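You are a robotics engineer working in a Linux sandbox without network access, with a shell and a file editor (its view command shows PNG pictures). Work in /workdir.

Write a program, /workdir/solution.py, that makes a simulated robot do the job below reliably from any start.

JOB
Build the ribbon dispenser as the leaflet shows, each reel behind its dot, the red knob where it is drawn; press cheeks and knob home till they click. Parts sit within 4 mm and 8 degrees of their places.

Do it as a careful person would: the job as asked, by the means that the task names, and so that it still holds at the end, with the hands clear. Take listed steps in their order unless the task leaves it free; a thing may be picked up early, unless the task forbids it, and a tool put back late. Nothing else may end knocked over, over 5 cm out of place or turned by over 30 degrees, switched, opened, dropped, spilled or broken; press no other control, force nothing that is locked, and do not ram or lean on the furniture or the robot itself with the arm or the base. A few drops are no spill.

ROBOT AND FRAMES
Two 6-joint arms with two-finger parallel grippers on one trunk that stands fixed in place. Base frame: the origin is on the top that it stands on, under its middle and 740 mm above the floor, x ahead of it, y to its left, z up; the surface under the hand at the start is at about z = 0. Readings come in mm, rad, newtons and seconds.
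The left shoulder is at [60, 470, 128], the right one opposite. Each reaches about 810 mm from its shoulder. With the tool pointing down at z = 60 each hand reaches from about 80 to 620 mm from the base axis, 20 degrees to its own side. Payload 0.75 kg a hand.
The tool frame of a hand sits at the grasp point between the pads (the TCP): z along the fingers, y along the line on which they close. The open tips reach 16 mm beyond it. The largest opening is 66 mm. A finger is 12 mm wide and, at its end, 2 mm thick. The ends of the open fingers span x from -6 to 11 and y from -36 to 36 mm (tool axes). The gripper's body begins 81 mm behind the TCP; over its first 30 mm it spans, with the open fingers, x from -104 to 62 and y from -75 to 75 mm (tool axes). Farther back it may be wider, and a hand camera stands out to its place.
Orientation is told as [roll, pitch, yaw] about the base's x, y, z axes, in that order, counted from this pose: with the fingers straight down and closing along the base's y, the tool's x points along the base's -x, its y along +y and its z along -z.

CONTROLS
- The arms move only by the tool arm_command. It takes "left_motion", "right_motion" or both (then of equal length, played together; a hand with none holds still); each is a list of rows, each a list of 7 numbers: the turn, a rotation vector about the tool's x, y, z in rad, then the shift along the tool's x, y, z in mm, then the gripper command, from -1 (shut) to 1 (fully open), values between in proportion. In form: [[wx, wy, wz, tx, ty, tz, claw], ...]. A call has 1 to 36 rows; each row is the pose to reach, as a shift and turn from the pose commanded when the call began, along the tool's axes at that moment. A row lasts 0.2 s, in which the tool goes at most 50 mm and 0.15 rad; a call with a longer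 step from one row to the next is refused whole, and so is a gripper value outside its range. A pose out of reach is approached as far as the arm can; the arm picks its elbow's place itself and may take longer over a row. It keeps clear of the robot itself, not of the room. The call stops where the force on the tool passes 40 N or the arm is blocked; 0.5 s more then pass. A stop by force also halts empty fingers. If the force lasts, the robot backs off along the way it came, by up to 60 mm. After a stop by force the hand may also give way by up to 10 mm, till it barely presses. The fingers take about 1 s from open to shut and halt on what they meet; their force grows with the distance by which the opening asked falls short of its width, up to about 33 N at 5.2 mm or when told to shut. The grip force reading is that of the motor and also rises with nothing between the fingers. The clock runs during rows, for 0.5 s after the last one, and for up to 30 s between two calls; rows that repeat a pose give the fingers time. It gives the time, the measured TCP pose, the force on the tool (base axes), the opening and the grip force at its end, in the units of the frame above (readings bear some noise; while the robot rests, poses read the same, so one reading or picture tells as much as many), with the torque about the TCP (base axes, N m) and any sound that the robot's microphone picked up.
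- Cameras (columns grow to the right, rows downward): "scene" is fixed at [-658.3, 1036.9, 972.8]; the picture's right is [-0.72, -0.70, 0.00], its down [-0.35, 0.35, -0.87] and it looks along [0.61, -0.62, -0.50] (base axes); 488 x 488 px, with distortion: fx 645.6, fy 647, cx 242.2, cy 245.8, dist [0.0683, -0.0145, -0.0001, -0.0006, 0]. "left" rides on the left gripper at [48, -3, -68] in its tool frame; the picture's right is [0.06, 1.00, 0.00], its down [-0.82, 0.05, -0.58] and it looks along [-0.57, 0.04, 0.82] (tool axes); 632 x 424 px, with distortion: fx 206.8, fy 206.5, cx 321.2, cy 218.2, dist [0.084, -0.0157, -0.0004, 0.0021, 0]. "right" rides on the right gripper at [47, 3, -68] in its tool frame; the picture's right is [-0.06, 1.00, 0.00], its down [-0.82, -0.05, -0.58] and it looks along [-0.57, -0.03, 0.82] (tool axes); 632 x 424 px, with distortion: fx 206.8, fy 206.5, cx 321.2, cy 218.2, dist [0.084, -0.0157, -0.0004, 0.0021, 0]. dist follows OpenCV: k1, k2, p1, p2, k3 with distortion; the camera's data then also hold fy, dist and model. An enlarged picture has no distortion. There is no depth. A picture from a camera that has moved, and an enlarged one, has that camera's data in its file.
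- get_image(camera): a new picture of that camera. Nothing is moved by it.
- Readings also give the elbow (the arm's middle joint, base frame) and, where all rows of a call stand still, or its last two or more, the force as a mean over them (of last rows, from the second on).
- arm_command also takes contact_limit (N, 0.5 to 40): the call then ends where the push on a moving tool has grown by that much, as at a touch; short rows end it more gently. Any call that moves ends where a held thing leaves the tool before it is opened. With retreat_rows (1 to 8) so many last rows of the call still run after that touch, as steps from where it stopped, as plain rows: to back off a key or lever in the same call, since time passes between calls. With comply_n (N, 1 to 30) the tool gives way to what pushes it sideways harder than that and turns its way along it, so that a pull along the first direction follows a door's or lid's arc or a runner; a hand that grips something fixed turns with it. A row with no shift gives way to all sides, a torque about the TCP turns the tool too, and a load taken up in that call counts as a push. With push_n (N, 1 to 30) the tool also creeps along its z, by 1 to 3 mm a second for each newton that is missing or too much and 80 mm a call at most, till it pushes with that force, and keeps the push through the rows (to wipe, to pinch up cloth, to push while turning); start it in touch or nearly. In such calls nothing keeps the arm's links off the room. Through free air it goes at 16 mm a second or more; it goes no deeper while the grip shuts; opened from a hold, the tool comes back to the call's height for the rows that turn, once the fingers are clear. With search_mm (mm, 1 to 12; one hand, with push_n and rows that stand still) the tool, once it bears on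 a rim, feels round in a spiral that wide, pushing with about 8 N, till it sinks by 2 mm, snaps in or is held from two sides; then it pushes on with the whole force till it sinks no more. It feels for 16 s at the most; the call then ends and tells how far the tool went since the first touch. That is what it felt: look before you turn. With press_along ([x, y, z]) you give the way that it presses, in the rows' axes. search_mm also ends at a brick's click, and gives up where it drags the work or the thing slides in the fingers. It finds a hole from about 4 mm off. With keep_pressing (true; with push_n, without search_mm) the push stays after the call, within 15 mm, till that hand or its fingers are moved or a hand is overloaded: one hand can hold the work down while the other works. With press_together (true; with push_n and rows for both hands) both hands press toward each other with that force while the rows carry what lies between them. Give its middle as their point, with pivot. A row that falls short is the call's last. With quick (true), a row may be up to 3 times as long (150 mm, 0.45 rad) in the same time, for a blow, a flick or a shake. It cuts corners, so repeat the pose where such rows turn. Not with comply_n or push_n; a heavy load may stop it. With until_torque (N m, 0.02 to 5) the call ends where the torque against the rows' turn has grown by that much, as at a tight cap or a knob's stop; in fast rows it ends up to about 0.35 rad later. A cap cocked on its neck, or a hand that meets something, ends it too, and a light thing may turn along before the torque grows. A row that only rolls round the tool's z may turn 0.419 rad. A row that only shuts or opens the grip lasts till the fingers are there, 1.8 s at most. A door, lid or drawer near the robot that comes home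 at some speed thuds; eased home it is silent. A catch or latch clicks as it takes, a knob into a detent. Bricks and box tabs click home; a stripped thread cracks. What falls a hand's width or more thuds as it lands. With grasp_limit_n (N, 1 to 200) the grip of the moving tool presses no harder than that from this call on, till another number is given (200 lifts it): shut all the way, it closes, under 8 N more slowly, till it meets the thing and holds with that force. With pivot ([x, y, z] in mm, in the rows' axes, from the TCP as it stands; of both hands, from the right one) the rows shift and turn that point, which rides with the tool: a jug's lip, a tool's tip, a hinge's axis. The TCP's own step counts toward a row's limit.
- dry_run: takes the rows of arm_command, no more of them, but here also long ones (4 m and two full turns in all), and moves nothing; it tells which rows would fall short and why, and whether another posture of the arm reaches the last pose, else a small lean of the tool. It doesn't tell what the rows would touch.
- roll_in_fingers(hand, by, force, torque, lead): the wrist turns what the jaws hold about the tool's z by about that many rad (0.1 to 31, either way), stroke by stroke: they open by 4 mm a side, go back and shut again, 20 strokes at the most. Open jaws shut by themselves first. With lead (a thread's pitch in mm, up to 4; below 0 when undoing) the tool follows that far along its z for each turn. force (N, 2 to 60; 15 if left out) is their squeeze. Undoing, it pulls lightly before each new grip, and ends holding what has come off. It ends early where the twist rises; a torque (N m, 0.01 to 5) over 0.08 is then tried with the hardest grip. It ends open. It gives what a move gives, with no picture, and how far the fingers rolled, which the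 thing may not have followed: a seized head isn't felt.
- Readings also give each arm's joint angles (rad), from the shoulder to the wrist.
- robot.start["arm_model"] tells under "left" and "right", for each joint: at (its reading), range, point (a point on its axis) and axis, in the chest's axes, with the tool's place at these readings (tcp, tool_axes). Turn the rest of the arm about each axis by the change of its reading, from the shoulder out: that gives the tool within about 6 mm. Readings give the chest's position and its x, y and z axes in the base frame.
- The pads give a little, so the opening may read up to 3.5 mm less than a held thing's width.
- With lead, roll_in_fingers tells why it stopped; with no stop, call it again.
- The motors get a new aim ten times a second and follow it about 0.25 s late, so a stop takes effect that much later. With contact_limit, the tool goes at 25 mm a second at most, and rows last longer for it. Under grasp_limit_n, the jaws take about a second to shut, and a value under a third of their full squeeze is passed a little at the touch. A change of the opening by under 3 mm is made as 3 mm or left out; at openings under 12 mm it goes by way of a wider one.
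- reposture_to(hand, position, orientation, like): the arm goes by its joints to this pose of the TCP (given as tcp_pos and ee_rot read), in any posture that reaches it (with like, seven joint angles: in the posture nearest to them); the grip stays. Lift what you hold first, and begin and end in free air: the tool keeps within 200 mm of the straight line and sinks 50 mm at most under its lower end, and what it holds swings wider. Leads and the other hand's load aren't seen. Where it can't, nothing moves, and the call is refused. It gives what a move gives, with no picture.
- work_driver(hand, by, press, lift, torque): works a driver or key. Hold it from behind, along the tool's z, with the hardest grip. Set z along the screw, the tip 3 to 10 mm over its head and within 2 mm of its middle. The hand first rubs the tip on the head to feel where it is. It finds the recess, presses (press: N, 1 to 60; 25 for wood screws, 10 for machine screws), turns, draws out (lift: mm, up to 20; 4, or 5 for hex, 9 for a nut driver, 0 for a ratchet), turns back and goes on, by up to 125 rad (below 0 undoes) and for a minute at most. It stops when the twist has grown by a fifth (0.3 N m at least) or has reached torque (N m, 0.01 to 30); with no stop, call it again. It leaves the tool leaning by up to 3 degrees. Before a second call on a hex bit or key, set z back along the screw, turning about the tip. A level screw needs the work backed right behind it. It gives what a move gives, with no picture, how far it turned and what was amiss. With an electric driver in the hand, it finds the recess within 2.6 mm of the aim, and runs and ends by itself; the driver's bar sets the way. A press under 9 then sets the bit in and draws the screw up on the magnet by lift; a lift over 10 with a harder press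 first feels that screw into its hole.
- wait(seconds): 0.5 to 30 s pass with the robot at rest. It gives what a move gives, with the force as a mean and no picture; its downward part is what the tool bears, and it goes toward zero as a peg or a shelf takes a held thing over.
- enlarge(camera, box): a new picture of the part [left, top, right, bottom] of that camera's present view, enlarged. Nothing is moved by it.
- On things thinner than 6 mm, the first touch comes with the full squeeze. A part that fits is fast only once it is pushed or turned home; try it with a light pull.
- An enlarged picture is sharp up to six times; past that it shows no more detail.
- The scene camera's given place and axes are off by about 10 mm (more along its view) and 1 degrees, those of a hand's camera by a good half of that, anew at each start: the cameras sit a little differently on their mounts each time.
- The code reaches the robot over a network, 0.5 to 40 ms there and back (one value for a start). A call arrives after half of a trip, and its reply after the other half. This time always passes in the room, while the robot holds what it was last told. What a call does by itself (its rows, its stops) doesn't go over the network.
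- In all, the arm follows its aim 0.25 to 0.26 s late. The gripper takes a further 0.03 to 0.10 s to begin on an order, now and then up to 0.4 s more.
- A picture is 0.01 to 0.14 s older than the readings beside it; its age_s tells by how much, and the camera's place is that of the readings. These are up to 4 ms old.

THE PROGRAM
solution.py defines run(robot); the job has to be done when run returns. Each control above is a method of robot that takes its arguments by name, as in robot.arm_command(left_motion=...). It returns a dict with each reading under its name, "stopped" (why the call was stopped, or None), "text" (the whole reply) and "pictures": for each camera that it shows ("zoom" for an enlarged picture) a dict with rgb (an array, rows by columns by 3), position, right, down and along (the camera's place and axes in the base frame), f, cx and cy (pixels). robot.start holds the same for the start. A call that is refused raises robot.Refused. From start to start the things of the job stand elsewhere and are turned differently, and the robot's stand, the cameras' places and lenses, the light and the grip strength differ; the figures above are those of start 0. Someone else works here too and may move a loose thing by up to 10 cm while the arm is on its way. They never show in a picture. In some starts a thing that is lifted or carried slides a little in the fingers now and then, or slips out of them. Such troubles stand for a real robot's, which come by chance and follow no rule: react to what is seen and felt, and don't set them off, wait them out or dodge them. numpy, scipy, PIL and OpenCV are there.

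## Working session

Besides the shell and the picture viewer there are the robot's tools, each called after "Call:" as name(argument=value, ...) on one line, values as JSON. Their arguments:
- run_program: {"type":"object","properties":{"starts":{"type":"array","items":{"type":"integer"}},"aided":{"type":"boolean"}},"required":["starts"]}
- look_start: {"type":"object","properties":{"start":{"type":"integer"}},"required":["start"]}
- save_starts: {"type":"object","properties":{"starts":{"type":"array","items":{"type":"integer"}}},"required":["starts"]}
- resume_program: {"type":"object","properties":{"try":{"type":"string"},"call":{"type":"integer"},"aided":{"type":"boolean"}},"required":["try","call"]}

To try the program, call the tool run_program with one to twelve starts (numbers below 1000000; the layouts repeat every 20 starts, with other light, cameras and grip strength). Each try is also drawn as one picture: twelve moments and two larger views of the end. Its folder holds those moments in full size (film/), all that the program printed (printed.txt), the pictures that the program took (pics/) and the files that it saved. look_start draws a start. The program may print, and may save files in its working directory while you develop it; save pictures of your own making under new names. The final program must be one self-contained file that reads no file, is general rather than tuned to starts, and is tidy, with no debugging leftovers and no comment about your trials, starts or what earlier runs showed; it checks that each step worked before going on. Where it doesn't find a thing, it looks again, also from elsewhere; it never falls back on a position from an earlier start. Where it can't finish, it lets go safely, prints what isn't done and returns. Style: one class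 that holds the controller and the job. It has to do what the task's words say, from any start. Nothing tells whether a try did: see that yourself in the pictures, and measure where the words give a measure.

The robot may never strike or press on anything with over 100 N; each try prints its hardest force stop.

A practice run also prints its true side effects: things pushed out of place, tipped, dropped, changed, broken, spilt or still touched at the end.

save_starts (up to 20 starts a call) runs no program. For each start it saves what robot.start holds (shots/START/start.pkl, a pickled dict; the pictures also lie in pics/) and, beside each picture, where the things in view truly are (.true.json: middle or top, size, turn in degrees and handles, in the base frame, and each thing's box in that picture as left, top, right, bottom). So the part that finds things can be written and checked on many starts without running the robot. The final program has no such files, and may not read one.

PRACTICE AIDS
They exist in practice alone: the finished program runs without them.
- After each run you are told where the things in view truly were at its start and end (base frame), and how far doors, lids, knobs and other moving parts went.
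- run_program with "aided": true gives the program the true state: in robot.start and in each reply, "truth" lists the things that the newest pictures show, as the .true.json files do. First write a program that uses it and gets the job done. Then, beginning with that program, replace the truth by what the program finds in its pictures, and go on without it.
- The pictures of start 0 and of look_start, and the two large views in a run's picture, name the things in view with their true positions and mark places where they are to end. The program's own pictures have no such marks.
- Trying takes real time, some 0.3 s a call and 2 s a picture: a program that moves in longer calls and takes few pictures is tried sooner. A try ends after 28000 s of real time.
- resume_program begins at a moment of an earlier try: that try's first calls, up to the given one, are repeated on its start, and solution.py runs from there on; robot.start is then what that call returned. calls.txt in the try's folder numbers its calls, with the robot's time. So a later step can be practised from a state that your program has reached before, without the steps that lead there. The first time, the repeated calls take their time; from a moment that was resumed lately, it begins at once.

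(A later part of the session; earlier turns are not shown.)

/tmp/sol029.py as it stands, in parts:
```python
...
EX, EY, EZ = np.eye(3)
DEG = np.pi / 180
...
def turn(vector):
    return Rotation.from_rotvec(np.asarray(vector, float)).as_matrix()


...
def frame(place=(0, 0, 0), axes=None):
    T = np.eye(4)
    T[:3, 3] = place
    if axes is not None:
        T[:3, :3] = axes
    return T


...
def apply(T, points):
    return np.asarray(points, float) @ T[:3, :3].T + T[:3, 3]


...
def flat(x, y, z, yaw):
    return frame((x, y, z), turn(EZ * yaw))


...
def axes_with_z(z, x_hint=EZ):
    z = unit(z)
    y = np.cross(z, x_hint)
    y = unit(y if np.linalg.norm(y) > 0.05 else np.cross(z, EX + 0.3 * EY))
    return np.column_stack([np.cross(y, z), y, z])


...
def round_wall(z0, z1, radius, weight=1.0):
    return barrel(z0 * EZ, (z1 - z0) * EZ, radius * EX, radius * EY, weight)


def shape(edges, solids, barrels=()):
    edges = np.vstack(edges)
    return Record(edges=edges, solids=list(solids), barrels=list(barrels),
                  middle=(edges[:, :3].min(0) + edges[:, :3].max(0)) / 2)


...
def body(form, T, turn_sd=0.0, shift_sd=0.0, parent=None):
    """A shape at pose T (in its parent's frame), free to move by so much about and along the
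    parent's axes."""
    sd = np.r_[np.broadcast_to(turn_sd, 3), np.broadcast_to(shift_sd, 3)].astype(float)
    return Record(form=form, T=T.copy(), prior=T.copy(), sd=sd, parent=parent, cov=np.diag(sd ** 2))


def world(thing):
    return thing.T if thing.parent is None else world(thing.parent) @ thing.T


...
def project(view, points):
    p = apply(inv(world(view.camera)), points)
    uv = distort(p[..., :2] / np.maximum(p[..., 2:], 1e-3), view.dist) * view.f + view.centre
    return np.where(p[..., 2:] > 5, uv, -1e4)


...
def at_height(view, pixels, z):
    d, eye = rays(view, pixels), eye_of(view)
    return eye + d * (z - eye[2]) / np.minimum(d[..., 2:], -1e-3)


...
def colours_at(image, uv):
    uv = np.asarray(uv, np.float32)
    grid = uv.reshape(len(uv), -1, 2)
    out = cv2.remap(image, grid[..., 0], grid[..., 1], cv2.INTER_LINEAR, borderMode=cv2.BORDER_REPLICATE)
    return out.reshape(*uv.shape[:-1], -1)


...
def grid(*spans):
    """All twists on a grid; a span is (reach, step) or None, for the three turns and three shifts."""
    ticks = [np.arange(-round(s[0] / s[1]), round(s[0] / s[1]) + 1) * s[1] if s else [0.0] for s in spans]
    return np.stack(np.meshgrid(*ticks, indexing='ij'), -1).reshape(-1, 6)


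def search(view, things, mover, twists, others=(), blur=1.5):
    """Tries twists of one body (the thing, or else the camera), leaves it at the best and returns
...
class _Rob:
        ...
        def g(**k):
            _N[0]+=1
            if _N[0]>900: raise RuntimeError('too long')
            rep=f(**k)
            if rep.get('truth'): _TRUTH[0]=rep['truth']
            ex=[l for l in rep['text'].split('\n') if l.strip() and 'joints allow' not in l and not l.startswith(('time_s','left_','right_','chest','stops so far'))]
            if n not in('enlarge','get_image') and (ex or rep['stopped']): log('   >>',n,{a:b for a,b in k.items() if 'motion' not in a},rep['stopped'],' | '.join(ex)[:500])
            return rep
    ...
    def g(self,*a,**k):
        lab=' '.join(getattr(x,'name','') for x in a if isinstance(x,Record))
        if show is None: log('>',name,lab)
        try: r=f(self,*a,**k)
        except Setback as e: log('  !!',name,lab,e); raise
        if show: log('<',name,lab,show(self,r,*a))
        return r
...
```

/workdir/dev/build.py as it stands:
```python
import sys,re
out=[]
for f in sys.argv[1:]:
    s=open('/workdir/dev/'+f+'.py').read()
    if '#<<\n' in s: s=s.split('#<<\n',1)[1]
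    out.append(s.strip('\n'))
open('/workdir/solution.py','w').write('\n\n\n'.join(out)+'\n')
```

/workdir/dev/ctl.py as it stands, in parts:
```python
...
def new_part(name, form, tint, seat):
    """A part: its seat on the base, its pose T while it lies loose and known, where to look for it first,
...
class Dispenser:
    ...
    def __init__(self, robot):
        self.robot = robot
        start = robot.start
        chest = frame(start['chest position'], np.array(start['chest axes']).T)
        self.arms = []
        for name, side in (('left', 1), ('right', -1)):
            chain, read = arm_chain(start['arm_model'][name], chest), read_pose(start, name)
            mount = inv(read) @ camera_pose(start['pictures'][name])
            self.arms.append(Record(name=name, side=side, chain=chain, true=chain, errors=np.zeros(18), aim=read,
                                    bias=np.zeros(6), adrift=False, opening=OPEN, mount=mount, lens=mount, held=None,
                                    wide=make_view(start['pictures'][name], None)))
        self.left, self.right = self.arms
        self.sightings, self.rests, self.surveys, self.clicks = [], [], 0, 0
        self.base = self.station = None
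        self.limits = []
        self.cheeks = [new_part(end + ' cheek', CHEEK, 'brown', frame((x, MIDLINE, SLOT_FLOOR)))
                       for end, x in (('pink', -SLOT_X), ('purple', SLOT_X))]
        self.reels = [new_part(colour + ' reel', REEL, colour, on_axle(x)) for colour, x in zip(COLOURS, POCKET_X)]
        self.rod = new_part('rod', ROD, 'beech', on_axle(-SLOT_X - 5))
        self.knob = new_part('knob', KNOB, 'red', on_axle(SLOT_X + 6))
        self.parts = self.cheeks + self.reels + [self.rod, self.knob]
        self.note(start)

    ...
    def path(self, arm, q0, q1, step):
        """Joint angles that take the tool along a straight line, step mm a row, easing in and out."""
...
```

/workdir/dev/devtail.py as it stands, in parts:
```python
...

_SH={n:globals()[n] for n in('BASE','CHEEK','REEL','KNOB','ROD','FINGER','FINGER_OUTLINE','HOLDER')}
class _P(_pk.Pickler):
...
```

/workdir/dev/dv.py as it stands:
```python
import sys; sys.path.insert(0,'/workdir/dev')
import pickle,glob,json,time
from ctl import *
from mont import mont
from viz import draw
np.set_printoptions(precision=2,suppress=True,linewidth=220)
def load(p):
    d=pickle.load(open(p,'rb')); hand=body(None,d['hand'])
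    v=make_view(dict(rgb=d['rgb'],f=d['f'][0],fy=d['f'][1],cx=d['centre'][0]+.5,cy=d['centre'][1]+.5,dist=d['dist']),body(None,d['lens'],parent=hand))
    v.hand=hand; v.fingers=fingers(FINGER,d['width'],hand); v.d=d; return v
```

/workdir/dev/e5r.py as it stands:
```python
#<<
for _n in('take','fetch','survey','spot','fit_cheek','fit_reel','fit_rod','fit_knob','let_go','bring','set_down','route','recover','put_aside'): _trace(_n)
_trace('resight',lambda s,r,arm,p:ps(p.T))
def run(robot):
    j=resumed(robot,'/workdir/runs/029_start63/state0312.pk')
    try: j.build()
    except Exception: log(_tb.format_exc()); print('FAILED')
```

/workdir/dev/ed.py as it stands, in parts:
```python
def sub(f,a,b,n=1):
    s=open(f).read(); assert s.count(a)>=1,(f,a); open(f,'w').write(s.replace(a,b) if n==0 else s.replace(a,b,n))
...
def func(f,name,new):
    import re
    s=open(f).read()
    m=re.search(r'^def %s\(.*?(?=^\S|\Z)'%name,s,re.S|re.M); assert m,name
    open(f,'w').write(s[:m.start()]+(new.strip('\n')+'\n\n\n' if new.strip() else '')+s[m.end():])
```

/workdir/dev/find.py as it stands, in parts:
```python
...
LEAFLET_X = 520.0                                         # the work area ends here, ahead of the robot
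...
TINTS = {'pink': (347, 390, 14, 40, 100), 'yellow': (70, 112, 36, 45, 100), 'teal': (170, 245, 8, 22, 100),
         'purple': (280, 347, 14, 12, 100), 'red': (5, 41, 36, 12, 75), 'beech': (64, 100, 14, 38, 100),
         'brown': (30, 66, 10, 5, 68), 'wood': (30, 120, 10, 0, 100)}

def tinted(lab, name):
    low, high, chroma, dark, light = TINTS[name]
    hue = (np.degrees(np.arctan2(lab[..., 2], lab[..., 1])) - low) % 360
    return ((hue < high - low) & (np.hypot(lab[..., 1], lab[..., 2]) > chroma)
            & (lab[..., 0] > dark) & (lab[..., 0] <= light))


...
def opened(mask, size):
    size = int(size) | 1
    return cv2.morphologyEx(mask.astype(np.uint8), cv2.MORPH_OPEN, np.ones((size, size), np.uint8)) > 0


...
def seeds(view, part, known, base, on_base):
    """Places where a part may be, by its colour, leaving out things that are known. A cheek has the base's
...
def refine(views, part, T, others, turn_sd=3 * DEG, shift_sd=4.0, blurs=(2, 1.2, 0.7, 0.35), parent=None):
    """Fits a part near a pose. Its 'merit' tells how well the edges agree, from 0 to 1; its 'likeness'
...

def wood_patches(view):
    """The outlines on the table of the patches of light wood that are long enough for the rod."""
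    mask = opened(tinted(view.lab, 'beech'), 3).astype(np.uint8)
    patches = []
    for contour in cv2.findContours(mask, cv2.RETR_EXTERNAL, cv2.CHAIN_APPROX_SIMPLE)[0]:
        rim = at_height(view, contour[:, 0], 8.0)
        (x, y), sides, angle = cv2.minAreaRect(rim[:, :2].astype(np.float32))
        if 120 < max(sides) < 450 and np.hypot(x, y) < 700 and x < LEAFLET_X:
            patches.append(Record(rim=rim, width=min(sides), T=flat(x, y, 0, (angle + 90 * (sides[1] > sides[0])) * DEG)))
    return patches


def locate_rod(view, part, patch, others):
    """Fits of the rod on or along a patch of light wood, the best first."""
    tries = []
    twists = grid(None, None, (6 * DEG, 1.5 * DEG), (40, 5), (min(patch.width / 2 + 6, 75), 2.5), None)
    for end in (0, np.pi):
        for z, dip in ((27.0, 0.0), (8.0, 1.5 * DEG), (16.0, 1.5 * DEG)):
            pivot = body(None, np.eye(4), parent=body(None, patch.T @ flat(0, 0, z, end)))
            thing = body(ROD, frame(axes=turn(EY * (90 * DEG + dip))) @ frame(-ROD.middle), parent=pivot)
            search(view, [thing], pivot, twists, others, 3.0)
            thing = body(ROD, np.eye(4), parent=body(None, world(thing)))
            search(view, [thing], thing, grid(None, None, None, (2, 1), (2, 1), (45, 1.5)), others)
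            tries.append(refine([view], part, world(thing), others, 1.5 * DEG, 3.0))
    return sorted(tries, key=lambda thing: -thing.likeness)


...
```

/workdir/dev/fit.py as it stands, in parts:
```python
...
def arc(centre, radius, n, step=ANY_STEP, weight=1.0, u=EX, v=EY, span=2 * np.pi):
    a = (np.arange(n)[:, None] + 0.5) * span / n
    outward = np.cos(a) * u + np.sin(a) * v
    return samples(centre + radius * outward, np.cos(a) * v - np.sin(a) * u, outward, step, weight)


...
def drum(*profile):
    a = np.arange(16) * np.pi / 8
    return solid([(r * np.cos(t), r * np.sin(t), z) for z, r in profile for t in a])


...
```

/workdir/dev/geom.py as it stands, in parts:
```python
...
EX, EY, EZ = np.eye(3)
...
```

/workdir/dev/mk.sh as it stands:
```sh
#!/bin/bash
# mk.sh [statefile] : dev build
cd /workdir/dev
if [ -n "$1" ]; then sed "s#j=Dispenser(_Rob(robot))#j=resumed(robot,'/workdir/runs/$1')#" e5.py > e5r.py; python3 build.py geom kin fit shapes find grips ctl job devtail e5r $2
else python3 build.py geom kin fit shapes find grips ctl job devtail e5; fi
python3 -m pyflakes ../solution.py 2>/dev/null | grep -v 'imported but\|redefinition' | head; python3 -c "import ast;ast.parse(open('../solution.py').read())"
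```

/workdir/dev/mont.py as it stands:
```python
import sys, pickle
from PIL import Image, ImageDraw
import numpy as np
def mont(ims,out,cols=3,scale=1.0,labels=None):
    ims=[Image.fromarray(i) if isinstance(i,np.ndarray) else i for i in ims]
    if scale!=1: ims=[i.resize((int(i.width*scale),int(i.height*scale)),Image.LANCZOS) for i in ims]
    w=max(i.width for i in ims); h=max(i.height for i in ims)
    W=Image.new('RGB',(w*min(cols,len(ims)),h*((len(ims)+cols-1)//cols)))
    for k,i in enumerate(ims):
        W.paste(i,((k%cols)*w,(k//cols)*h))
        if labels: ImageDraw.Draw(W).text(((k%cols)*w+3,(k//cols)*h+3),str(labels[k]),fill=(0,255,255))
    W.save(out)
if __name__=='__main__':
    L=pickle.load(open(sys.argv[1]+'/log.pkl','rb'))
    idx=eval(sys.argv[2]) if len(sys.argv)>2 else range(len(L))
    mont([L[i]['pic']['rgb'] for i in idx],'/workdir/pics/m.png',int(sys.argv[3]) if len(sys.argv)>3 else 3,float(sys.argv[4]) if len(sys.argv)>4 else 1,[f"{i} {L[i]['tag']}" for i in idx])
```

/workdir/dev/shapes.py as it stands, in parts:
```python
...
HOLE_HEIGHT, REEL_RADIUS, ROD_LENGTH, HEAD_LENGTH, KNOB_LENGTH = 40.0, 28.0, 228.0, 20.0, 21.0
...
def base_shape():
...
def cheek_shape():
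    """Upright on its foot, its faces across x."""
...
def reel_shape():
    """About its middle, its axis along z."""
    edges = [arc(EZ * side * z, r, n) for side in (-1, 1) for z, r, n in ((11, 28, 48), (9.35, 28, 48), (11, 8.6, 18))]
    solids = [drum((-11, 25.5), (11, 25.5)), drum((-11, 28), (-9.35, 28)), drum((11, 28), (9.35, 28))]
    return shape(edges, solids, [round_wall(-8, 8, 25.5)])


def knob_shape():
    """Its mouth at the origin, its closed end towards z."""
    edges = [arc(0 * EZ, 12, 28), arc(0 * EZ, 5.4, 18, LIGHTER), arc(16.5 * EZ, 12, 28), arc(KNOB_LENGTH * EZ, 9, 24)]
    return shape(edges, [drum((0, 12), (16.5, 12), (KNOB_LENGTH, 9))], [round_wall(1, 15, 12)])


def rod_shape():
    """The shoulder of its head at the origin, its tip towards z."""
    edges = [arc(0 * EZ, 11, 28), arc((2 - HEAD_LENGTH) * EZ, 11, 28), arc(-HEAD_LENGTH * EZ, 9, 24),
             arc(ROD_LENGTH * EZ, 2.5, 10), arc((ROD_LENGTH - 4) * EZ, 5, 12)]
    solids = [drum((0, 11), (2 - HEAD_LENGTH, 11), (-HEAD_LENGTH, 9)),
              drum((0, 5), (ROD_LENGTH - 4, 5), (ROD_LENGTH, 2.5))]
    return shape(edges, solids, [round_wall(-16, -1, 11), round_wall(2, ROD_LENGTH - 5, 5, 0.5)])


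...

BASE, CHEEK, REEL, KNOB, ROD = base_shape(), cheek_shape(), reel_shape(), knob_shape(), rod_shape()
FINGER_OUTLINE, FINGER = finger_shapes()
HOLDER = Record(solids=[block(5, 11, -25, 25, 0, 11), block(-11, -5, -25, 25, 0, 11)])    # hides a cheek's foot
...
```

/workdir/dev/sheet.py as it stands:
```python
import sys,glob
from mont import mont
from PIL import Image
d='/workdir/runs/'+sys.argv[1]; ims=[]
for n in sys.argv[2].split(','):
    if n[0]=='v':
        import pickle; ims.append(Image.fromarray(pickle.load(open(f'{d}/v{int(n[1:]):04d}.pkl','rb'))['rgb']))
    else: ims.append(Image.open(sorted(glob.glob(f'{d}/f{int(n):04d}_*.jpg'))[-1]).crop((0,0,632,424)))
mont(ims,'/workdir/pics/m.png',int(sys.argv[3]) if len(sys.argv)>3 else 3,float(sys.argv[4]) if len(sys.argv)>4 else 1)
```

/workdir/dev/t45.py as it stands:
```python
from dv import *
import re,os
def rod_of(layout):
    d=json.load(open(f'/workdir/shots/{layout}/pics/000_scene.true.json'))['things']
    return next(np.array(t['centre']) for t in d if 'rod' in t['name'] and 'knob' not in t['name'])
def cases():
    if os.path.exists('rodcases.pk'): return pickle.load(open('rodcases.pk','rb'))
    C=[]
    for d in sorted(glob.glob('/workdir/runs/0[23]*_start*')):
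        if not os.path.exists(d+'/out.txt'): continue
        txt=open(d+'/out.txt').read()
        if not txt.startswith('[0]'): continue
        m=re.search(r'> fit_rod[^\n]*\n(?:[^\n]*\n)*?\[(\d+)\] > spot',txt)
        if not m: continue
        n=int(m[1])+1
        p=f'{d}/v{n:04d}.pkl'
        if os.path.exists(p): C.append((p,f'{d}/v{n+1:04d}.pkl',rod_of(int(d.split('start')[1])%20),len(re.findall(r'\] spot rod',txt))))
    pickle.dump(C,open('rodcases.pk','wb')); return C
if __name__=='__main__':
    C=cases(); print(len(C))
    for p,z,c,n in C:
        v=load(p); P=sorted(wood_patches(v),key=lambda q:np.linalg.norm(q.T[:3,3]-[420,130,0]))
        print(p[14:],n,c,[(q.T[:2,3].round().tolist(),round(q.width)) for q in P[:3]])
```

```bash
cd /workdir/dev && cat > t46.py <<'E'
from t45 import *
from multiprocessing import Pool
part=new_part('rod',ROD,'beech',np.eye(4))
def one(c):
    p,z,c,n=c
    v=load(p); P=sorted(wood_patches(v),key=lambda q:np.linalg.norm(q.T[:3,3]-[420,130,0]))
    zv=load(z)
    if zv.d['who']!='rod_guesses' and zv.d['who']!='spot_rod': return p,None
    t=time.time()
    G=locate_rod(zv,part,P[0],zv.fingers)
    return p,n,round(time.time()-t,1),[(round(g.likeness,2),(apply(g.T,ROD.middle)-c).round().astype(int).tolist(),int(np.sign(g.T[1,2]))) for g in G[:4]]
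if __name__=='__main__':
    for r in Pool(4).map(one,cases()): print(r[0][14:],*r[1:])
E
nproc; OMP_NUM_THREADS=1 python3 t46.py | cut -c1-170
```

```text
2
021_start13/v0286.pkl 0 4.4 [(np.float64(0.96), [-6, 2, 2], -1), (0.94, [-4, 4, -5], -1), (np.float64(0.89), [-3, 6, -7], -1), (np.float64(0.33), [-5, -12, -3], 1)]
023_start40/v0299.pkl 3 4.0 [(np.float64(0.37), [-7, -12, -20], -1), (np.float64(0.25), [-13, -25, 1], -1), (np.float64(0.2), [-8, -27, -19], 1), (np.float64(0.2), [-11, 
023_start41/v0314.pkl 3 3.9 [(np.float64(0.9), [1, 6, -5], -1), (np.float64(0.9), [-1, 4, 2], -1), (np.float64(0.86), [2, 8, -7], -1), (np.float64(0.17), [0, -10, -5], 1)
023_start42/v0292.pkl 3 4.5 [(np.float64(0.59), [-5, -17, -13], 1), (np.float64(0.47), [-7, -14, -3], 1), (np.float64(0.46), [-4, -20, -19], 1), (np.float64(0.41), [-4, -
023_start44/v0301.pkl 3 4.3 [(np.float64(0.91), [4, 0, -6], -1), (np.float64(0.85), [5, 2, -11], -1), (np.float64(0.23), [-9, 5, 3], -1), (np.float64(0.2), [-2, -20, -20]
023_start45/v0328.pkl 19 3.4 [(np.float64(0.49), [-3, -26, -23], 1), (np.float64(0.49), [-4, -27, -20], -1), (np.float64(0.44), [-7, -20, -2], 1), (np.float64(0.41), [-5,
023_start46/v0266.pkl 3 3.2 [(np.float64(0.93), [-1, 2, -11], -1), (np.float64(0.93), [-3, 1, -4], -1), (np.float64(0.9), [-2, 2, -9], -1), (np.float64(0.0), [109, -23, 1
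023_start47/v0278.pkl 3 2.0 [(np.float64(0.59), [-5, -3, -6], -1), (np.float64(0.57), [-2, -3, -15], -1), (np.float64(0.42), [0, 0, -21], -1), (np.float64(0.0), [-4, 1, -
023_start48/v0301.pkl 3 3.9 [(np.float64(0.93), [-3, 0, -6], -1), (0.92, [-4, -1, -4], -1), (np.float64(0.31), [-16, -2, -1], -1), (np.float64(0.25), [-11, 14, -15], 1)]
023_start49/v0478.pkl 3 4.2 [(np.float64(0.43), [-5, -2, -7], -1), (np.float64(0.41), [0, 3, -28], -1), (np.float64(0.38), [-2, 0, -18], -1), (np.float64(0.12), [-2, 27, 
024_start50/v0256.pkl 28 2.2 [(0.14, [-22, 106, 1], -1), (0.12, [-16, 107, -10], -1), (0.11, [-11, 108, -18], -1), (np.float64(0.0), [30, 126, 0], 1)]
024_start51/v0278.pkl 1 4.8 [(np.float64(0.88), [-8, 2, 2], -1), (np.float64(0.41), [-14, -19, -11], 1), (np.float64(0.37), [-12, -21, -18], 1), (np.float64(0.34), [-16, 
024_start52/v0296.pkl 1 2.0 [(np.float64(0.84), [1, 7, -11], -1), (np.float64(0.35), [-9, 14, -11], -1), (np.float64(0.33), [-13, 9, 4], -1), (np.float64(0.21), [-7, -16,
024_start53/v0289.pkl 1 3.4 [(np.float64(0.85), [-3, 7, -10], -1), (np.float64(0.32), [-12, 15, -15], -1), (np.float64(0.3), [-16, 8, 4], -1), (np.float64(0.29), [-14, -1
024_start54/v0240.pkl 1 2.5 [(np.float64(0.82), [1, 3, -11], -1), (np.float64(0.54), [-9, -1, -14], -1), (np.float64(0.53), [-9, -1, -14], -1), (np.float64(0.17), [-6, -1
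024_start55/v0303.pkl 1 4.0 [(np.float64(0.82), [1, -5, 1], -1), (np.float64(0.7), [5, 3, -12], -1), (np.float64(0.46), [-5, -24, -12], 1), (np.float64(0.4), [-8, -22, -4
024_start56/v0290.pkl 1 4.4 [(np.float64(0.48), [-5, 5, 2], -1), (np.float64(0.45), [-1, -6, -17], -1), (np.float64(0.44), [-2, 8, -11], -1), (np.float64(0.36), [0, -21, 
024_start57/v0282.pkl 1 4.4 [(np.float64(0.91), [-3, 3, -6], -1), (np.float64(0.9), [-5, 2, 2], -1), (np.float64(0.87), [-2, 5, -10], -1), (np.float64(0.17), [0, -15, -18
024_start58/v0380.pkl 1 2.8 [(np.float64(0.71), [0, 6, -12], -1), (np.float64(0.38), [-9, -25, -18], 1), (np.float64(0.34), [-11, -22, -10], 1), (np.float64(0.32), [-14, 
024_start59/v0285.pkl 1 3.0 [(np.float64(0.54), [-3, 0, -21], -1), (np.float64(0.54), [-5, 0, -12], -1), (np.float64(0.47), [-6, 0, -10], -1), (np.float64(0.18), [-2, -20
029_start60/v0314.pkl 1 2.7 [(np.float64(0.29), [-12, -3, 2], -1), (np.float64(0.28), [-7, 5, -16], -1), (np.float64(0.19), [-11, -21, -2], 1), (np.float64(0.19), [-9, -2
029_start61/v0304.pkl 1 4.5 [(np.float64(0.88), [-1, 4, 1], -1), (np.float64(0.85), [1, 7, -6], -1), (np.float64(0.77), [2, 9, -11], -1), (np.float64(0.16), [2, -13, -13]
029_start62/v0305.pkl 1 4.2 [(np.float64(0.9), [3, 1, -5], -1), (np.float64(0.88), [2, -1, 1], -1), (np.float64(0.85), [5, 4, -11], -1), (np.float64(0.27), [6, -18, -15],
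029_start63/v0316.pkl 3 2.1 [(np.float64(0.35), [-9, -19, -3], 1), (np.float64(0.34), [-7, -21, -12], 1), (np.float64(0.3), [-5, 11, -18], -1), (np.float64(0.29), [-9, 0,
029_start64/v0313.pkl 1 1.8 [(np.float64(0.43), [-3, -6, -16], -1), (np.float64(0.38), [-9, 6, 3], -1), (np.float64(0.37), [-3, -5, -18], -1), (np.float64(0.31), [-4, -16
029_start65/v0270.pkl 10 2.0 [(np.float64(0.37), [-6, -22, -10], 1), (np.float64(0.31), [-8, -20, 1], 1), (np.float64(0.31), [-4, -25, -19], 1), (np.float64(0.29), [-4, 8
029_start67/v0308.pkl 1 3.6 [(np.float64(0.56), [0, -3, -20], -1), (np.float64(0.53), [-4, -3, -6], -1), (np.float64(0.53), [-2, -3, -14], -1), (np.float64(0.22), [-4, -3
029_start68/v0251.pkl 1 4.2 [(0.91, [3, 2, -6], -1), (np.float64(0.44), [-4, -2, -17], -1), (np.float64(0.38), [-10, 12, 3], -1), (np.float64(0.18), [-9, -4, -1], 1)]
029_start69/v0316.pkl 1 3.5 [(np.float64(0.43), [-4, 3, -8], -1), (np.float64(0.43), [-1, 0, -17], -1), (np.float64(0.37), [-2, -1, -15], -1), (np.float64(0.26), [-3, -6,
038_start70/v0260.pkl 1 3.3 [(np.float64(0.54), [-12, -3, -6], -1), (np.float64(0.54), [-10, -3, -13], -1), (np.float64(0.51), [-9, -3, -20], -1), (np.float64(0.34), [-9,
038_start71/v0329.pkl 1 4.9 [(np.float64(0.8), [-5, 6, -7], -1), (np.float64(0.7), [-4, 9, -12], -1), (np.float64(0.32), [-16, -17, -3], 1), (np.float64(0.29), [-4, -17, 
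038_start72/v0328.pkl 1 3.8 [(np.float64(0.31), [-8, 15, -13], -1), (np.float64(0.28), [-6, 20, -24], -1), (np.float64(0.26), [-6, -15, -20], 1), (np.float64(0.26), [-12,
038_start73/v0276.pkl 1 0.8 [(0.93, [-3, 6, -10], -1), (np.float64(0.33), [-12, -15, -12], 1), (np.float64(0.31), [-14, -12, -2], 1), (np.float64(0.3), [-12, 14, -11], -1
038_start74/v0247.pkl 1 3.0 [(np.float64(0.51), [-7, 1, -23], -1), (np.float64(0.51), [-9, 0, -14], -1), (np.float64(0.49), [-8, 1, -16], -1), (np.float64(0.17), [-6, -15
038_start75/v0266.pkl 2 3.5 [(np.float64(0.38), [-4, -24, -13], 1), (np.float64(0.37), [-8, -2, 1], -1), (np.float64(0.34), [-7, -22, -4], 1), (np.float64(0.32), [-3, -24
038_start76/v0320.pkl 1 4.2 [(0.93, [4, -2, 1], -1), (np.float64(0.44), [-1, 14, -20], -1), (np.float64(0.36), [-1, -6, -17], -1), (np.float64(0.33), [-5, -15, -3], 1)]
038_start77/v0258.pkl 1 3.8 [(np.float64(0.33), [-12, 4, -8], -1), (np.float64(0.32), [-10, -1, -17], -1), (np.float64(0.31), [-11, -2, -15], -1), (np.float64(0.18), [-9,
038_start78/v0295.pkl 1 3.7 [(0.88, [-1, 5, -12], -1), (np.float64(0.86), [-2, 3, -9], -1), (np.float64(0.41), [-14, -20, 0], 1), (np.float64(0.34), [-2, -21, -9], 1)]
038_start79/v0304.pkl 1 2.3 [(np.float64(0.9), [4, 0, -9], -1), (np.float64(0.88), [6, 0, -13], -1), (np.float64(0.43), [-8, 0, -2], -1), (np.float64(0.2), [-8, 0, -1], 1
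039_start80/v0314.pkl 1 3.0 [(np.float64(0.35), [-8, 4, -15], -1), (np.float64(0.32), [-8, -10, -19], -1), (np.float64(0.27), [-14, -4, 2], -1), (np.float64(0.24), [-8, -
039_start81/v0325.pkl 1 3.8 [(np.float64(0.88), [2, 7, -11], -1), (np.float64(0.35), [-12, 8, 3], -1), (np.float64(0.34), [-6, -3, -18], -1), (np.float64(0.21), [-6, -17,
039_start82/v0290.pkl 1 2.1 [(np.float64(0.39), [-5, 10, -11], -1), (np.float64(0.38), [-4, 13, -17], -1), (np.float64(0.31), [-5, -18, -13], 1), (np.float64(0.29), [-8, 
039_start83/v0272.pkl 8 3.9 [(np.float64(0.38), [-7, -22, -11], 1), (np.float64(0.37), [-6, -25, -20], 1), (np.float64(0.35), [-10, -19, 2], 1), (np.float64(0.33), [-6, 1
039_start84/v0286.pkl 1 3.2 [(np.float64(0.24), [-9, 5, 3], -1), (np.float64(0.22), [-5, -3, -10], -1), (np.float64(0.21), [-3, -18, -17], 1), (np.float64(0.21), [-4, -16
039_start85/v0317.pkl 1 4.0 [(np.float64(0.39), [-4, 10, -18], -1), (np.float64(0.37), [-6, -22, -11], 1), (np.float64(0.35), [-4, -24, -19], 1), (np.float64(0.32), [-8, 
039_start86/v0266.pkl 6 3.6 [(np.float64(0.8), [1, 2, -13], -1), (np.float64(0.49), [-10, 1, -11], -1), (np.float64(0.48), [-11, 1, -4], -1), (np.float64(0.25), [-11, -2,
039_start87/v0288.pkl 6 1.6 [(0.71, [7, -1, -8], -1), (0.7, [4, -1, 1], -1), (0.68, [9, 0, -16], -1), (np.float64(0.2), [1, -19, -26], 1)]
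039_start88/v0355.pkl 1 1.3 [(0.89, [7, 3, -15], -1), (0.87, [1, 0, 2], -1), (0.87, [4, 2, -9], -1), (np.float64(0.17), [8, -18, -20], 1)]
039_start89/v0275.pkl 1 2.6 [(np.float64(0.37), [-8, 14, 3], -1), (np.float64(0.32), [-2, 1, -18], -1), (np.float64(0.32), [-3, 0, -16], -1), (np.float64(0.23), [-5, -4, 
```

```bash
cd /workdir/dev && cat > t47.py <<'E'
from t45 import *
from multiprocessing import Pool
part=new_part('rod',ROD,'beech',np.eye(4))
HEAD=shape([ROD.edges[:80]],ROD.solids,[round_wall(-16,-1,11),round_wall(2,30,5)])
def lr(view,part,patch,others,mode):
    tries = []
    twists = grid(None, None, (6 * DEG, 1.5 * DEG), (40, 5), (min(patch.width / 2 + 6, 75), 2.5), None)
    for end in (0, np.pi):
        for z, dip in ((27.0, 0.0), (8.0, 1.5 * DEG), (16.0, 1.5 * DEG)):
            pivot = body(None, np.eye(4), parent=body(None, patch.T @ flat(0, 0, z, end)))
            thing = body(ROD, frame(axes=turn(EY * (90 * DEG + dip))) @ frame(-ROD.middle), parent=pivot)
            search(view, [thing], pivot, twists, others, 3.0)
            T=world(thing)
            if mode=='head':
                thing = body(HEAD, np.eye(4), parent=body(None, T))
                search(view, [thing], thing, grid(None, None, None, None, (20, 1), (45, 1.5)), others, 1.0)
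                head=world(thing)
                pivot=body(None,np.eye(4),parent=body(None,head)); thing=body(ROD,np.eye(4),parent=pivot)
                search(view,[thing],pivot,grid((3*DEG,0.3*DEG),None,None,None,(1,1),None),others,1.0)
                tries.append(refine([view], part, world(thing), others, 1.5 * DEG, 3.0))
            elif mode=='wide':
                thing = body(ROD, np.eye(4), parent=body(None, T))
                search(view, [thing], thing, grid((2*DEG,0.5*DEG), None, None, None, (20, 1), (45, 1.5)), others, 0.7)
                tries.append(refine([view], part, world(thing), others, 1.5 * DEG, 3.0))
    return sorted(tries, key=lambda thing: -thing.likeness)
def one(c):
    p,z,c,n=c
    v=load(p); P=sorted(wood_patches(v),key=lambda q:np.linalg.norm(q.T[:3,3]-[420,130,0]))
    zv=load(z); out=[]
    for mode in MODES:
        t=time.time()
        G=locate_rod(zv,part,P[0],zv.fingers) if mode=='old' else lr(zv,part,P[0],zv.fingers,mode)
        out.append((float(G[0].likeness),time.time()-t,(apply(G[0].T,ROD.middle)-c).round().astype(int).tolist(),int(np.sign(G[0].T[1,2]))))
    return p,out
MODES=sys.argv[1:]
if __name__=='__main__':
    R=Pool(2).map(one,cases())
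    for i,m in enumerate(MODES):
        print(m,'good',sum(o[i][0]>0.65 and o[i][3]<0 for _,o in R),'of',len(R),'time',np.mean([o[i][1] for _,o in R]).round(1))
        for p,o in R:
            if not(o[i][0]>0.65 and o[i][3]<0) and m!='old': print('  ',p[14:],round(o[i][0],2),*o[i][2:])
E
OMP_NUM_THREADS=1 python3 t47.py head wide
```

```text
head good 45 of 49 time 1.5
   023_start40/v0299.pkl 0.4 [-11, -48, -10] -1
   023_start45/v0328.pkl 0.53 [-4, -41, -17] -1
   023_start47/v0278.pkl 0.59 [7, -1, -10] -1
   024_start50/v0256.pkl 0.13 [-22, 106, 1] -1
wide good 45 of 49 time 4.5
   023_start45/v0328.pkl 0.49 [-3, -26, -23] 1
   023_start47/v0278.pkl 0.59 [7, -1, -10] -1
   024_start50/v0256.pkl 0.14 [-22, 106, 1] -1
   038_start70/v0260.pkl 0.54 [-8, -2, -21] -1
```

```bash
cd /workdir/dev && cat ed.py && mkdir -p bak6 && cp geom.py kin.py fit.py shapes.py find.py grips.py ctl.py job.py bak6/ && python3 - <<'E'
from ed import sub
sub('shapes.py','''def rod_shape():
    """The shoulder of its head at the origin, its tip towards z."""
    edges = [arc(0 * EZ, 11, 28), arc((2 - HEAD_LENGTH) * EZ, 11, 28), arc(-HEAD_LENGTH * EZ, 9, 24),
             arc(ROD_LENGTH * EZ, 2.5, 10), arc((ROD_LENGTH - 4) * EZ, 5, 12)]
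    solids = [drum((0, 11), (2 - HEAD_LENGTH, 11), (-HEAD_LENGTH, 9)),
              drum((0, 5), (ROD_LENGTH - 4, 5), (ROD_LENGTH, 2.5))]
    return shape(edges, solids, [round_wall(-16, -1, 11), round_wall(2, ROD_LENGTH - 5, 5, 0.5)])
''','''def rod_shapes():
    """The whole rod, and its head and neck alone: the shoulder of the head at the origin, the tip towards z."""
    head = [arc(0 * EZ, 11, 28), arc((2 - HEAD_LENGTH) * EZ, 11, 28), arc(-HEAD_LENGTH * EZ, 9, 24)]
    tip = [arc(ROD_LENGTH * EZ, 2.5, 10), arc((ROD_LENGTH - 4) * EZ, 5, 12)]
    solids = [drum((0, 11), (2 - HEAD_LENGTH, 11), (-HEAD_LENGTH, 9)),
              drum((0, 5), (ROD_LENGTH - 4, 5), (ROD_LENGTH, 2.5))]
    return (shape(head + tip, solids, [round_wall(-16, -1, 11), round_wall(2, ROD_LENGTH - 5, 5, 0.5)]),
            shape(head, solids, [round_wall(-16, -1, 11), round_wall(2, 30, 5)]))
''')
sub('shapes.py','''BASE, CHEEK, REEL, KNOB, ROD = base_shape(), cheek_shape(), reel_shape(), knob_shape(), rod_shape()
''','''BASE, CHEEK, REEL, KNOB = base_shape(), cheek_shape(), reel_shape(), knob_shape()
ROD, ROD_HEAD = rod_shapes()
''')
sub('find.py','''    """Fits of the rod on or along a patch of light wood, the best first."""''','''    """Fits of the rod on or along a patch of light wood, the best first. The long edges give its direction,
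    and the head tells it from its shadow."""''')
sub('find.py','''            thing = body(ROD, np.eye(4), parent=body(None, world(thing)))
            search(view, [thing], thing, grid(None, None, None, (2, 1), (2, 1), (45, 1.5)), others)
            tries.append''','''            head = body(ROD_HEAD, np.eye(4), parent=body(None, world(thing)))
            search(view, [head], head, grid(None, None, None, None, (20, 1), (45, 1.5)), others, 1.0)
            thing = body(ROD, np.eye(4), parent=body(None, world(head)))
            search(view, [thing], thing, grid((3 * DEG, 0.3 * DEG), None, None, None, (1, 1), None), others, 1.0)
            tries.append''')
sub('devtail.py',"'FINGER_OUTLINE','HOLDER')","'FINGER_OUTLINE','HOLDER','ROD_HEAD')")
E
OMP_NUM_THREADS=1 python3 t47.py old; grep -n 'spot rod\|> spot\|> survey' ../runs/024_start50/out.txt | sed -n 1,60p | tail -42 | cut -c1-120 | head -24
```

```text
def sub(f,a,b,n=1):
    s=open(f).read(); assert s.count(a)>=1,(f,a); open(f,'w').write(s.replace(a,b) if n==0 else s.replace(a,b,n))
def method(f,name,new):
    import re
    s=open(f).read()
    m=re.search(r'^    def %s\(.*?(?=^    def |^    # ----|\Z)'%name,s,re.S|re.M); assert m,name
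    open(f,'w').write(s[:m.start()]+(new.strip('\n')+'\n\n' if new.strip() else '')+s[m.end():])
def func(f,name,new):
    import re
    s=open(f).read()
    m=re.search(r'^def %s\(.*?(?=^\S|\Z)'%name,s,re.S|re.M); assert m,name
    open(f,'w').write(s[:m.start()]+(new.strip('\n')+'\n\n\n' if new.strip() else '')+s[m.end():])
old good 45 of 49 time 1.7
198:[109] > survey 
238:[139] > survey 
273:[166] > survey 
308:[191] > survey 
355:[227] > survey 
388:[253] > survey 
389:[255] > spot left
397:[258] spot rod 0.12 (465.0,162.3,27.5) z[-0.99 -0.15  0.02] yaw -171.4
399:[259] spot rod 0.13 (468.1,162.8,22.9) z[-0.99 -0.15  0.01] yaw -170.8
401:[260] spot rod 0.11 (472.2,163.4,16.8) z[-0.99 -0.15  0.  ] yaw -170.7
409:[262] spot rod 0.31 (381.7,144.6,22.9) z[ 0.01 -1.   -0.05] yaw 90.1
411:[263] spot rod 0.31 (381.4,144.3,24.2) z[ 0.01 -1.   -0.05] yaw 90.0
413:[264] spot rod 0.34 (380.4,143.7,27.7) z[-0.   -1.   -0.02] yaw 91.5
421:[266] spot rod 0.07 (475.2,348.1,11.8) z[-1.    0.07 -0.02] yaw -4.5
423:[267] spot rod 0.01 (515.3,342.8,27.2) z[-1.  0.  0.] yaw 179.8
425:[268] spot rod 0.06 (487.9,361.7,20.1) z[-1.    0.02 -0.02] yaw -1.4
426:[269] > spot left
434:[272] spot rod 0.21 (382.7,144.6,24.7) z[-0.05 -1.   -0.01] yaw 87.6
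436:[273] spot rod 0.12 (384.9,146.1,20.8) z[ 0.01 -1.   -0.04] yaw 89.8
438:[274] spot rod 0.15 (386.3,147.9,17.1) z[ 0.   -1.   -0.03] yaw 89.7
446:[276] spot rod 0.16 (355.3,-71.6,34.8) z[-0.03  1.    0.03] yaw 91.1
448:[277] spot rod 0.22 (369.0,132.7,29.4) z[-0.01 -1.    0.02] yaw -91.0
450:[278] spot rod 0.16 (358.3,131.3,29.5) z[-0.03 -1.    0.01] yaw -92.3
458:[280] spot rod 0.11 (466.2,348.4,8.5) z[-1.    0.03 -0.03] yaw -2.5
```

```bash
cd /workdir/dev && python3 sheet.py 024_start50 v256,v261,v262,v264 2 0.8; sed -n 402,413p ../runs/024_start50/out.txt; grep 'spot rod' ../runs/024_start50/out.txt | tail -4; python3 - <<'E'
from dv import *
v=load('/workdir/runs/024_start50/v0264.pkl')
T=frame((380.4,143.7,27.7),axes_with_z(np.array([0,-1,-0.02])))
pts=apply(T,np.linspace(-15,60,12)[:,None]*EZ)
lab=colours_at(v.lab,project(v,pts)); print(np.c_[lab[:,0],np.hypot(lab[:,1],lab[:,2]),np.degrees(np.arctan2(lab[:,2],lab[:,1]))].round().T)
E
```

```text
[261]    fit 171 refine ROD 0.56/295
[261]    fit 172 refine ROD 0.73/295
[261]    fit 173 refine ROD 0.64/297
[261]    fit 174 refine ROD 0.63/298
[261]    fit 175 refine ROD 0.74/297
[261]    fit 176 refine ROD 0.66/297
[262]    fit 177 refine ROD 0.84/440
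[262] spot rod 0.31 (381.7,144.6,22.9) z[ 0.01 -1.   -0.05] yaw 90.1
[263]    fit 178 refine ROD 0.84/440
[263] spot rod 0.31 (381.4,144.3,24.2) z[ 0.01 -1.   -0.05] yaw 90.0
[264]    fit 179 refine ROD 0.87/430
[264] spot rod 0.34 (380.4,143.7,27.7) z[-0.   -1.   -0.02] yaw 91.5
[294] spot rod 0.09 (255.1,396.6,11.6) z[ 0.98 -0.18 -0.01] yaw 173.4
[295] spot rod 0.09 (253.9,391.8,15.9) z[ 0.99 -0.14 -0.02] yaw 164.9
[296] spot rod 0.05 (445.5,367.0,17.2) z[-1.    0.03 -0.02] yaw -1.2
[301] spot rod 0.91 (380.7,143.6,28.0) z[-0.   -1.   -0.01] yaw 89.8
[[ 99.  99.  99.  99.  99.  99.  99.  99.  99.  99.  99.  98.]
 [ 23.  24.  31.  30.  23.  24.  27.  27.  26.  28.  29.  31.]
 [108. 109. 108. 108. 108. 108. 108. 108. 108. 108. 108. 107.]]
```

View /workdir/pics/m.png

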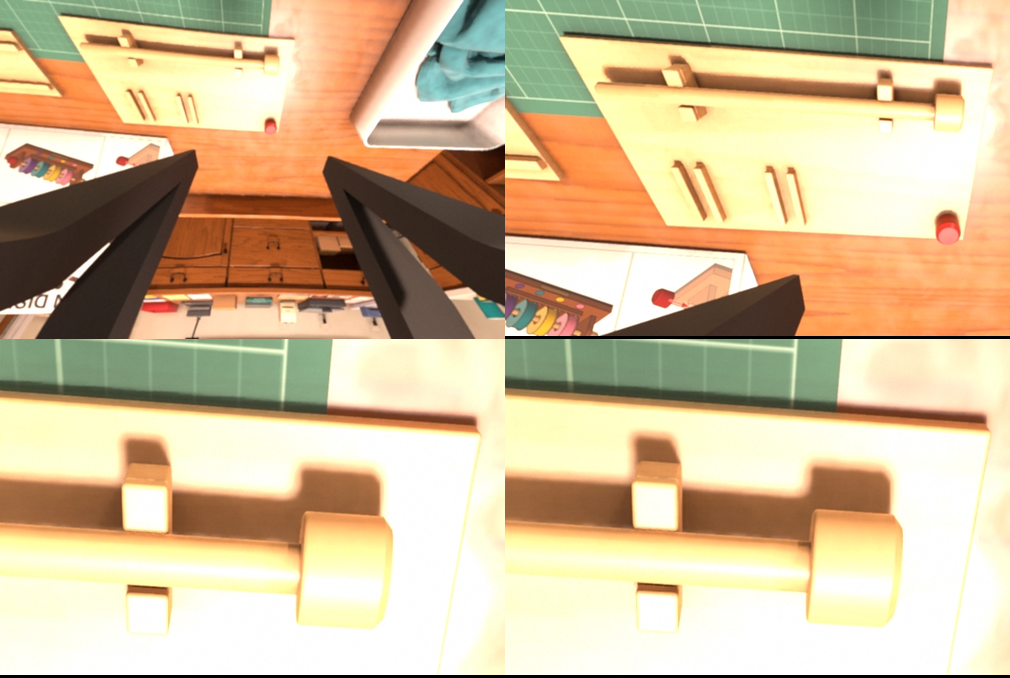

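```bash
cd /workdir/dev && cat > t48.py <<'E'
from dv import *
import re,os,find
def cases():
    if os.path.exists('ycases.pk'): return pickle.load(open('ycases.pk','rb'))
    C=[]
    for d in sorted(glob.glob('/workdir/runs/0[23]*_start*')):
        if not os.path.exists(d+'/out.txt'): continue
        txt=open(d+'/out.txt').read()
        if not txt.startswith('[0]'): continue
        m=re.search(r'\[(\d+)\] > spot',txt)
        if not m: continue
        g=[x for x in re.finditer(r'spot yellow reel \w+ ([\d.]+) \d+ \(([^)]*)\)',txt) if float(x[1])>0.75]
        if g: C.append((f'{d}/v{int(m[1])+1:04d}.pkl',np.array(eval(g[0][2]))))
    pickle.dump(C,open('ycases.pk','wb')); return C
part=new_part('y',REEL,'yellow',np.eye(4))
for hi in(100,114):
    find.TINTS['beech']=(64,hi,14,38,100); R=[]
    for p,c in cases():
        v=load(p); S=seeds(v,part,[],v.d['base'],False)
        R.append(next((i for i,s in enumerate(S) if np.linalg.norm((s-c)[:2])<26),9))
    print(hi,np.bincount(R))
E
python3 t48.py; sed -i "s/'beech': (64, 100, 14, 38, 100)/'beech': (64, 114, 14, 38, 100)/" find.py; python3 t45.py | awk '{print $1,$2,$3,$4,$5,$6,$7,$8,$9}' | cut -c1-90 | paste - - | column -t | cut -c1-200
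```

```text
100 [20]
114 [20]bash: column: command not found
```

```bash
cd /workdir/dev && python3 - <<'E'
from t45 import *
bad=0
for p,z,c,n in cases():
    v=load(p); P=sorted(wood_patches(v),key=lambda q:np.linalg.norm(q.T[:3,3]-[420,130,0]))
    q=P[0]
    if not(abs(q.T[1,3]-c[1])<15 and abs(q.T[0,3]-c[0]-45)<12 and 135<q.width<155): print(p[14:],c,[(q.T[:2,3].round().tolist(),round(q.width)) for q in P[:3]])
E
./mk.sh
```

```text
023_start47/v0278.pkl [383.  40.  27.] [([419.0, 35.0], 178), ([423.0, 335.0], 49)]
023_start49/v0478.pkl [384.  91.  27.] [([422.0, 90.0], 170), ([415.0, 408.0], 41), ([427.0, -202.0], 84)]
024_start50/v0256.pkl [384.  41.  27.] [([420.0, 71.0], 185), ([407.0, 348.0], 14), ([506.0, 470.0], 41)]
024_start59/v0285.pkl [374.  33.  27.] [([425.0, 20.0], 160), ([419.0, 330.0], 39)]
029_start69/v0316.pkl [384.  91.  27.] [([422.0, 91.0], 173), ([422.0, 400.0], 61), ([428.0, -203.0], 83)]
038_start70/v0260.pkl [384.  41.  27.] [([418.0, 54.0], 173), ([416.0, 342.0], 37), ([431.0, -198.0], 60)]
038_start72/v0328.pkl [388. 140.  27.] [([434.0, 117.0], 149), ([421.0, -180.0], 85), ([434.0, 456.0], 56)]
038_start73/v0276.pkl [384. 141.  27.] [([457.0, 144.0], 209), ([416.0, -177.0], 83), ([491.0, 455.0], 183)]
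038_start77/v0258.pkl [384.  91.  27.] [([417.0, 403.0], 56)]Traceback (most recent call last):
  File "<stdin>", line 5, in <module>
IndexError: list index out of range
```

```bash
cd /workdir/dev && sed -i "s/'beech': (64, 114, 14, 38, 100)/'beech': (64, 100, 14, 38, 100)/" find.py && python3 - <<'E'
from ed import *
func('find.py','tinted','''def tinted(lab, name):
    """Which colours have a tint. Where the picture is overexposed, pale wood comes out yellower."""
    low, high, chroma, dark, light = TINTS[name]
    hue = (np.degrees(np.arctan2(lab[..., 2], lab[..., 1])) - low) % 360
    return ((hue < high - low + 14 * (lab[..., 0] > 96)) & (np.hypot(lab[..., 1], lab[..., 2]) > chroma)
            & (lab[..., 0] > dark) & (lab[..., 0] <= light))
''')
E
cat > t49.py <<'E'
from t45 import *
for p,z,c,n in cases():
    v=load(p); P=sorted(wood_patches(v),key=lambda q:np.linalg.norm(q.T[:3,3]-[420,130,0]))
    q=P[0] if P else None
    if q is None or not(abs(q.T[1,3]-c[1])<15 and abs(q.T[0,3]-c[0]-45)<12 and 135<q.width<155): print(p[14:],c,[(q.T[:2,3].round().tolist(),round(q.width)) for q in P[:3]])
E
python3 t49.py
```

```text
024_start50/v0256.pkl [384.  41.  27.] [([419.0, 73.0], 185), ([407.0, 348.0], 14), ([506.0, 470.0], 41)]
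024_start59/v0285.pkl [374.  33.  27.] [([416.0, 39.0], 161), ([419.0, 330.0], 39)]
038_start70/v0260.pkl [384.  41.  27.] [([418.0, 54.0], 173), ([416.0, 342.0], 37), ([432.0, -198.0], 60)]
038_start73/v0276.pkl [384. 141.  27.] [([457.0, 166.0], 209), ([416.0, -178.0], 83), ([491.0, 455.0], 183)]
038_start77/v0258.pkl [384.  91.  27.] [([418.0, 91.0], 166), ([417.0, 403.0], 56), ([418.0, -185.0], 84)]
039_start82/v0290.pkl [384. 141.  27.] []
```

```bash
cd /workdir/dev && python3 - <<'E'
from ed import *
func('find.py','tinted','''def tinted(lab, name):
    low, high, chroma, dark, light = TINTS[name]
    hue = (np.degrees(np.arctan2(lab[..., 2], lab[..., 1])) - low) % 360
    return ((hue < high - low) & (np.hypot(lab[..., 1], lab[..., 2]) > chroma)
            & (lab[..., 0] > dark) & (lab[..., 0] <= light))
''')
sub('find.py',"""'brown': (30, 66, 10, 5, 68), 'wood': (30, 120, 10, 0, 100)}""","""'bright beech': (64, 114, 14, 38, 100), 'brown': (30, 66, 10, 5, 68), 'wood': (30, 120, 10, 0, 100)}""")
func('find.py','wood_patches','''def wood_patches(view):
    """The outlines on the table of the patches of light wood that are long enough for the rod."""
    found = []
    for tint in ('beech', 'bright beech'):
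        mask = opened(tinted(view.lab, tint), 3).astype(np.uint8)
        for contour in cv2.findContours(mask, cv2.RETR_EXTERNAL, cv2.CHAIN_APPROX_SIMPLE)[0]:
            rim = at_height(view, contour[:, 0], 8.0)
            (x, y), sides, angle = cv2.minAreaRect(rim[:, :2].astype(np.float32))
            new = all(np.hypot(*(patch.T[:2, 3] - (x, y))) > 25 for patch in found)
            if new and 120 < max(sides) < 450 and np.hypot(x, y) < 700 and x < LEAFLET_X:
                found.append(Record(rim=rim, width=min(sides), T=flat(x, y, 0, (angle + 90 * (sides[1] > sides[0])) * DEG)))
    return found
''')
sub('ctl.py',"new_part('rod', ROD, 'beech',","new_part('rod', ROD, 'bright beech',")
E
python3 t49.py; ./mk.sh
```

```text
024_start50/v0256.pkl [384.  41.  27.] [([420.0, 71.0], 185), ([408.0, 206.0], 90), ([370.0, 31.0], 33)]
024_start59/v0285.pkl [374.  33.  27.] [([416.0, 39.0], 161), ([419.0, 330.0], 39)]
038_start70/v0260.pkl [384.  41.  27.] [([413.0, 55.0], 172), ([416.0, 342.0], 37), ([432.0, -198.0], 60)]
038_start73/v0276.pkl [384. 141.  27.] [([457.0, 144.0], 209), ([371.0, 146.0], 35), ([416.0, -178.0], 83)]
038_start77/v0258.pkl [384.  91.  27.] [([418.0, 91.0], 166), ([417.0, 403.0], 56), ([418.0, -185.0], 84)]
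039_start82/v0290.pkl [384. 141.  27.] [([386.0, 142.0], 52)]
```

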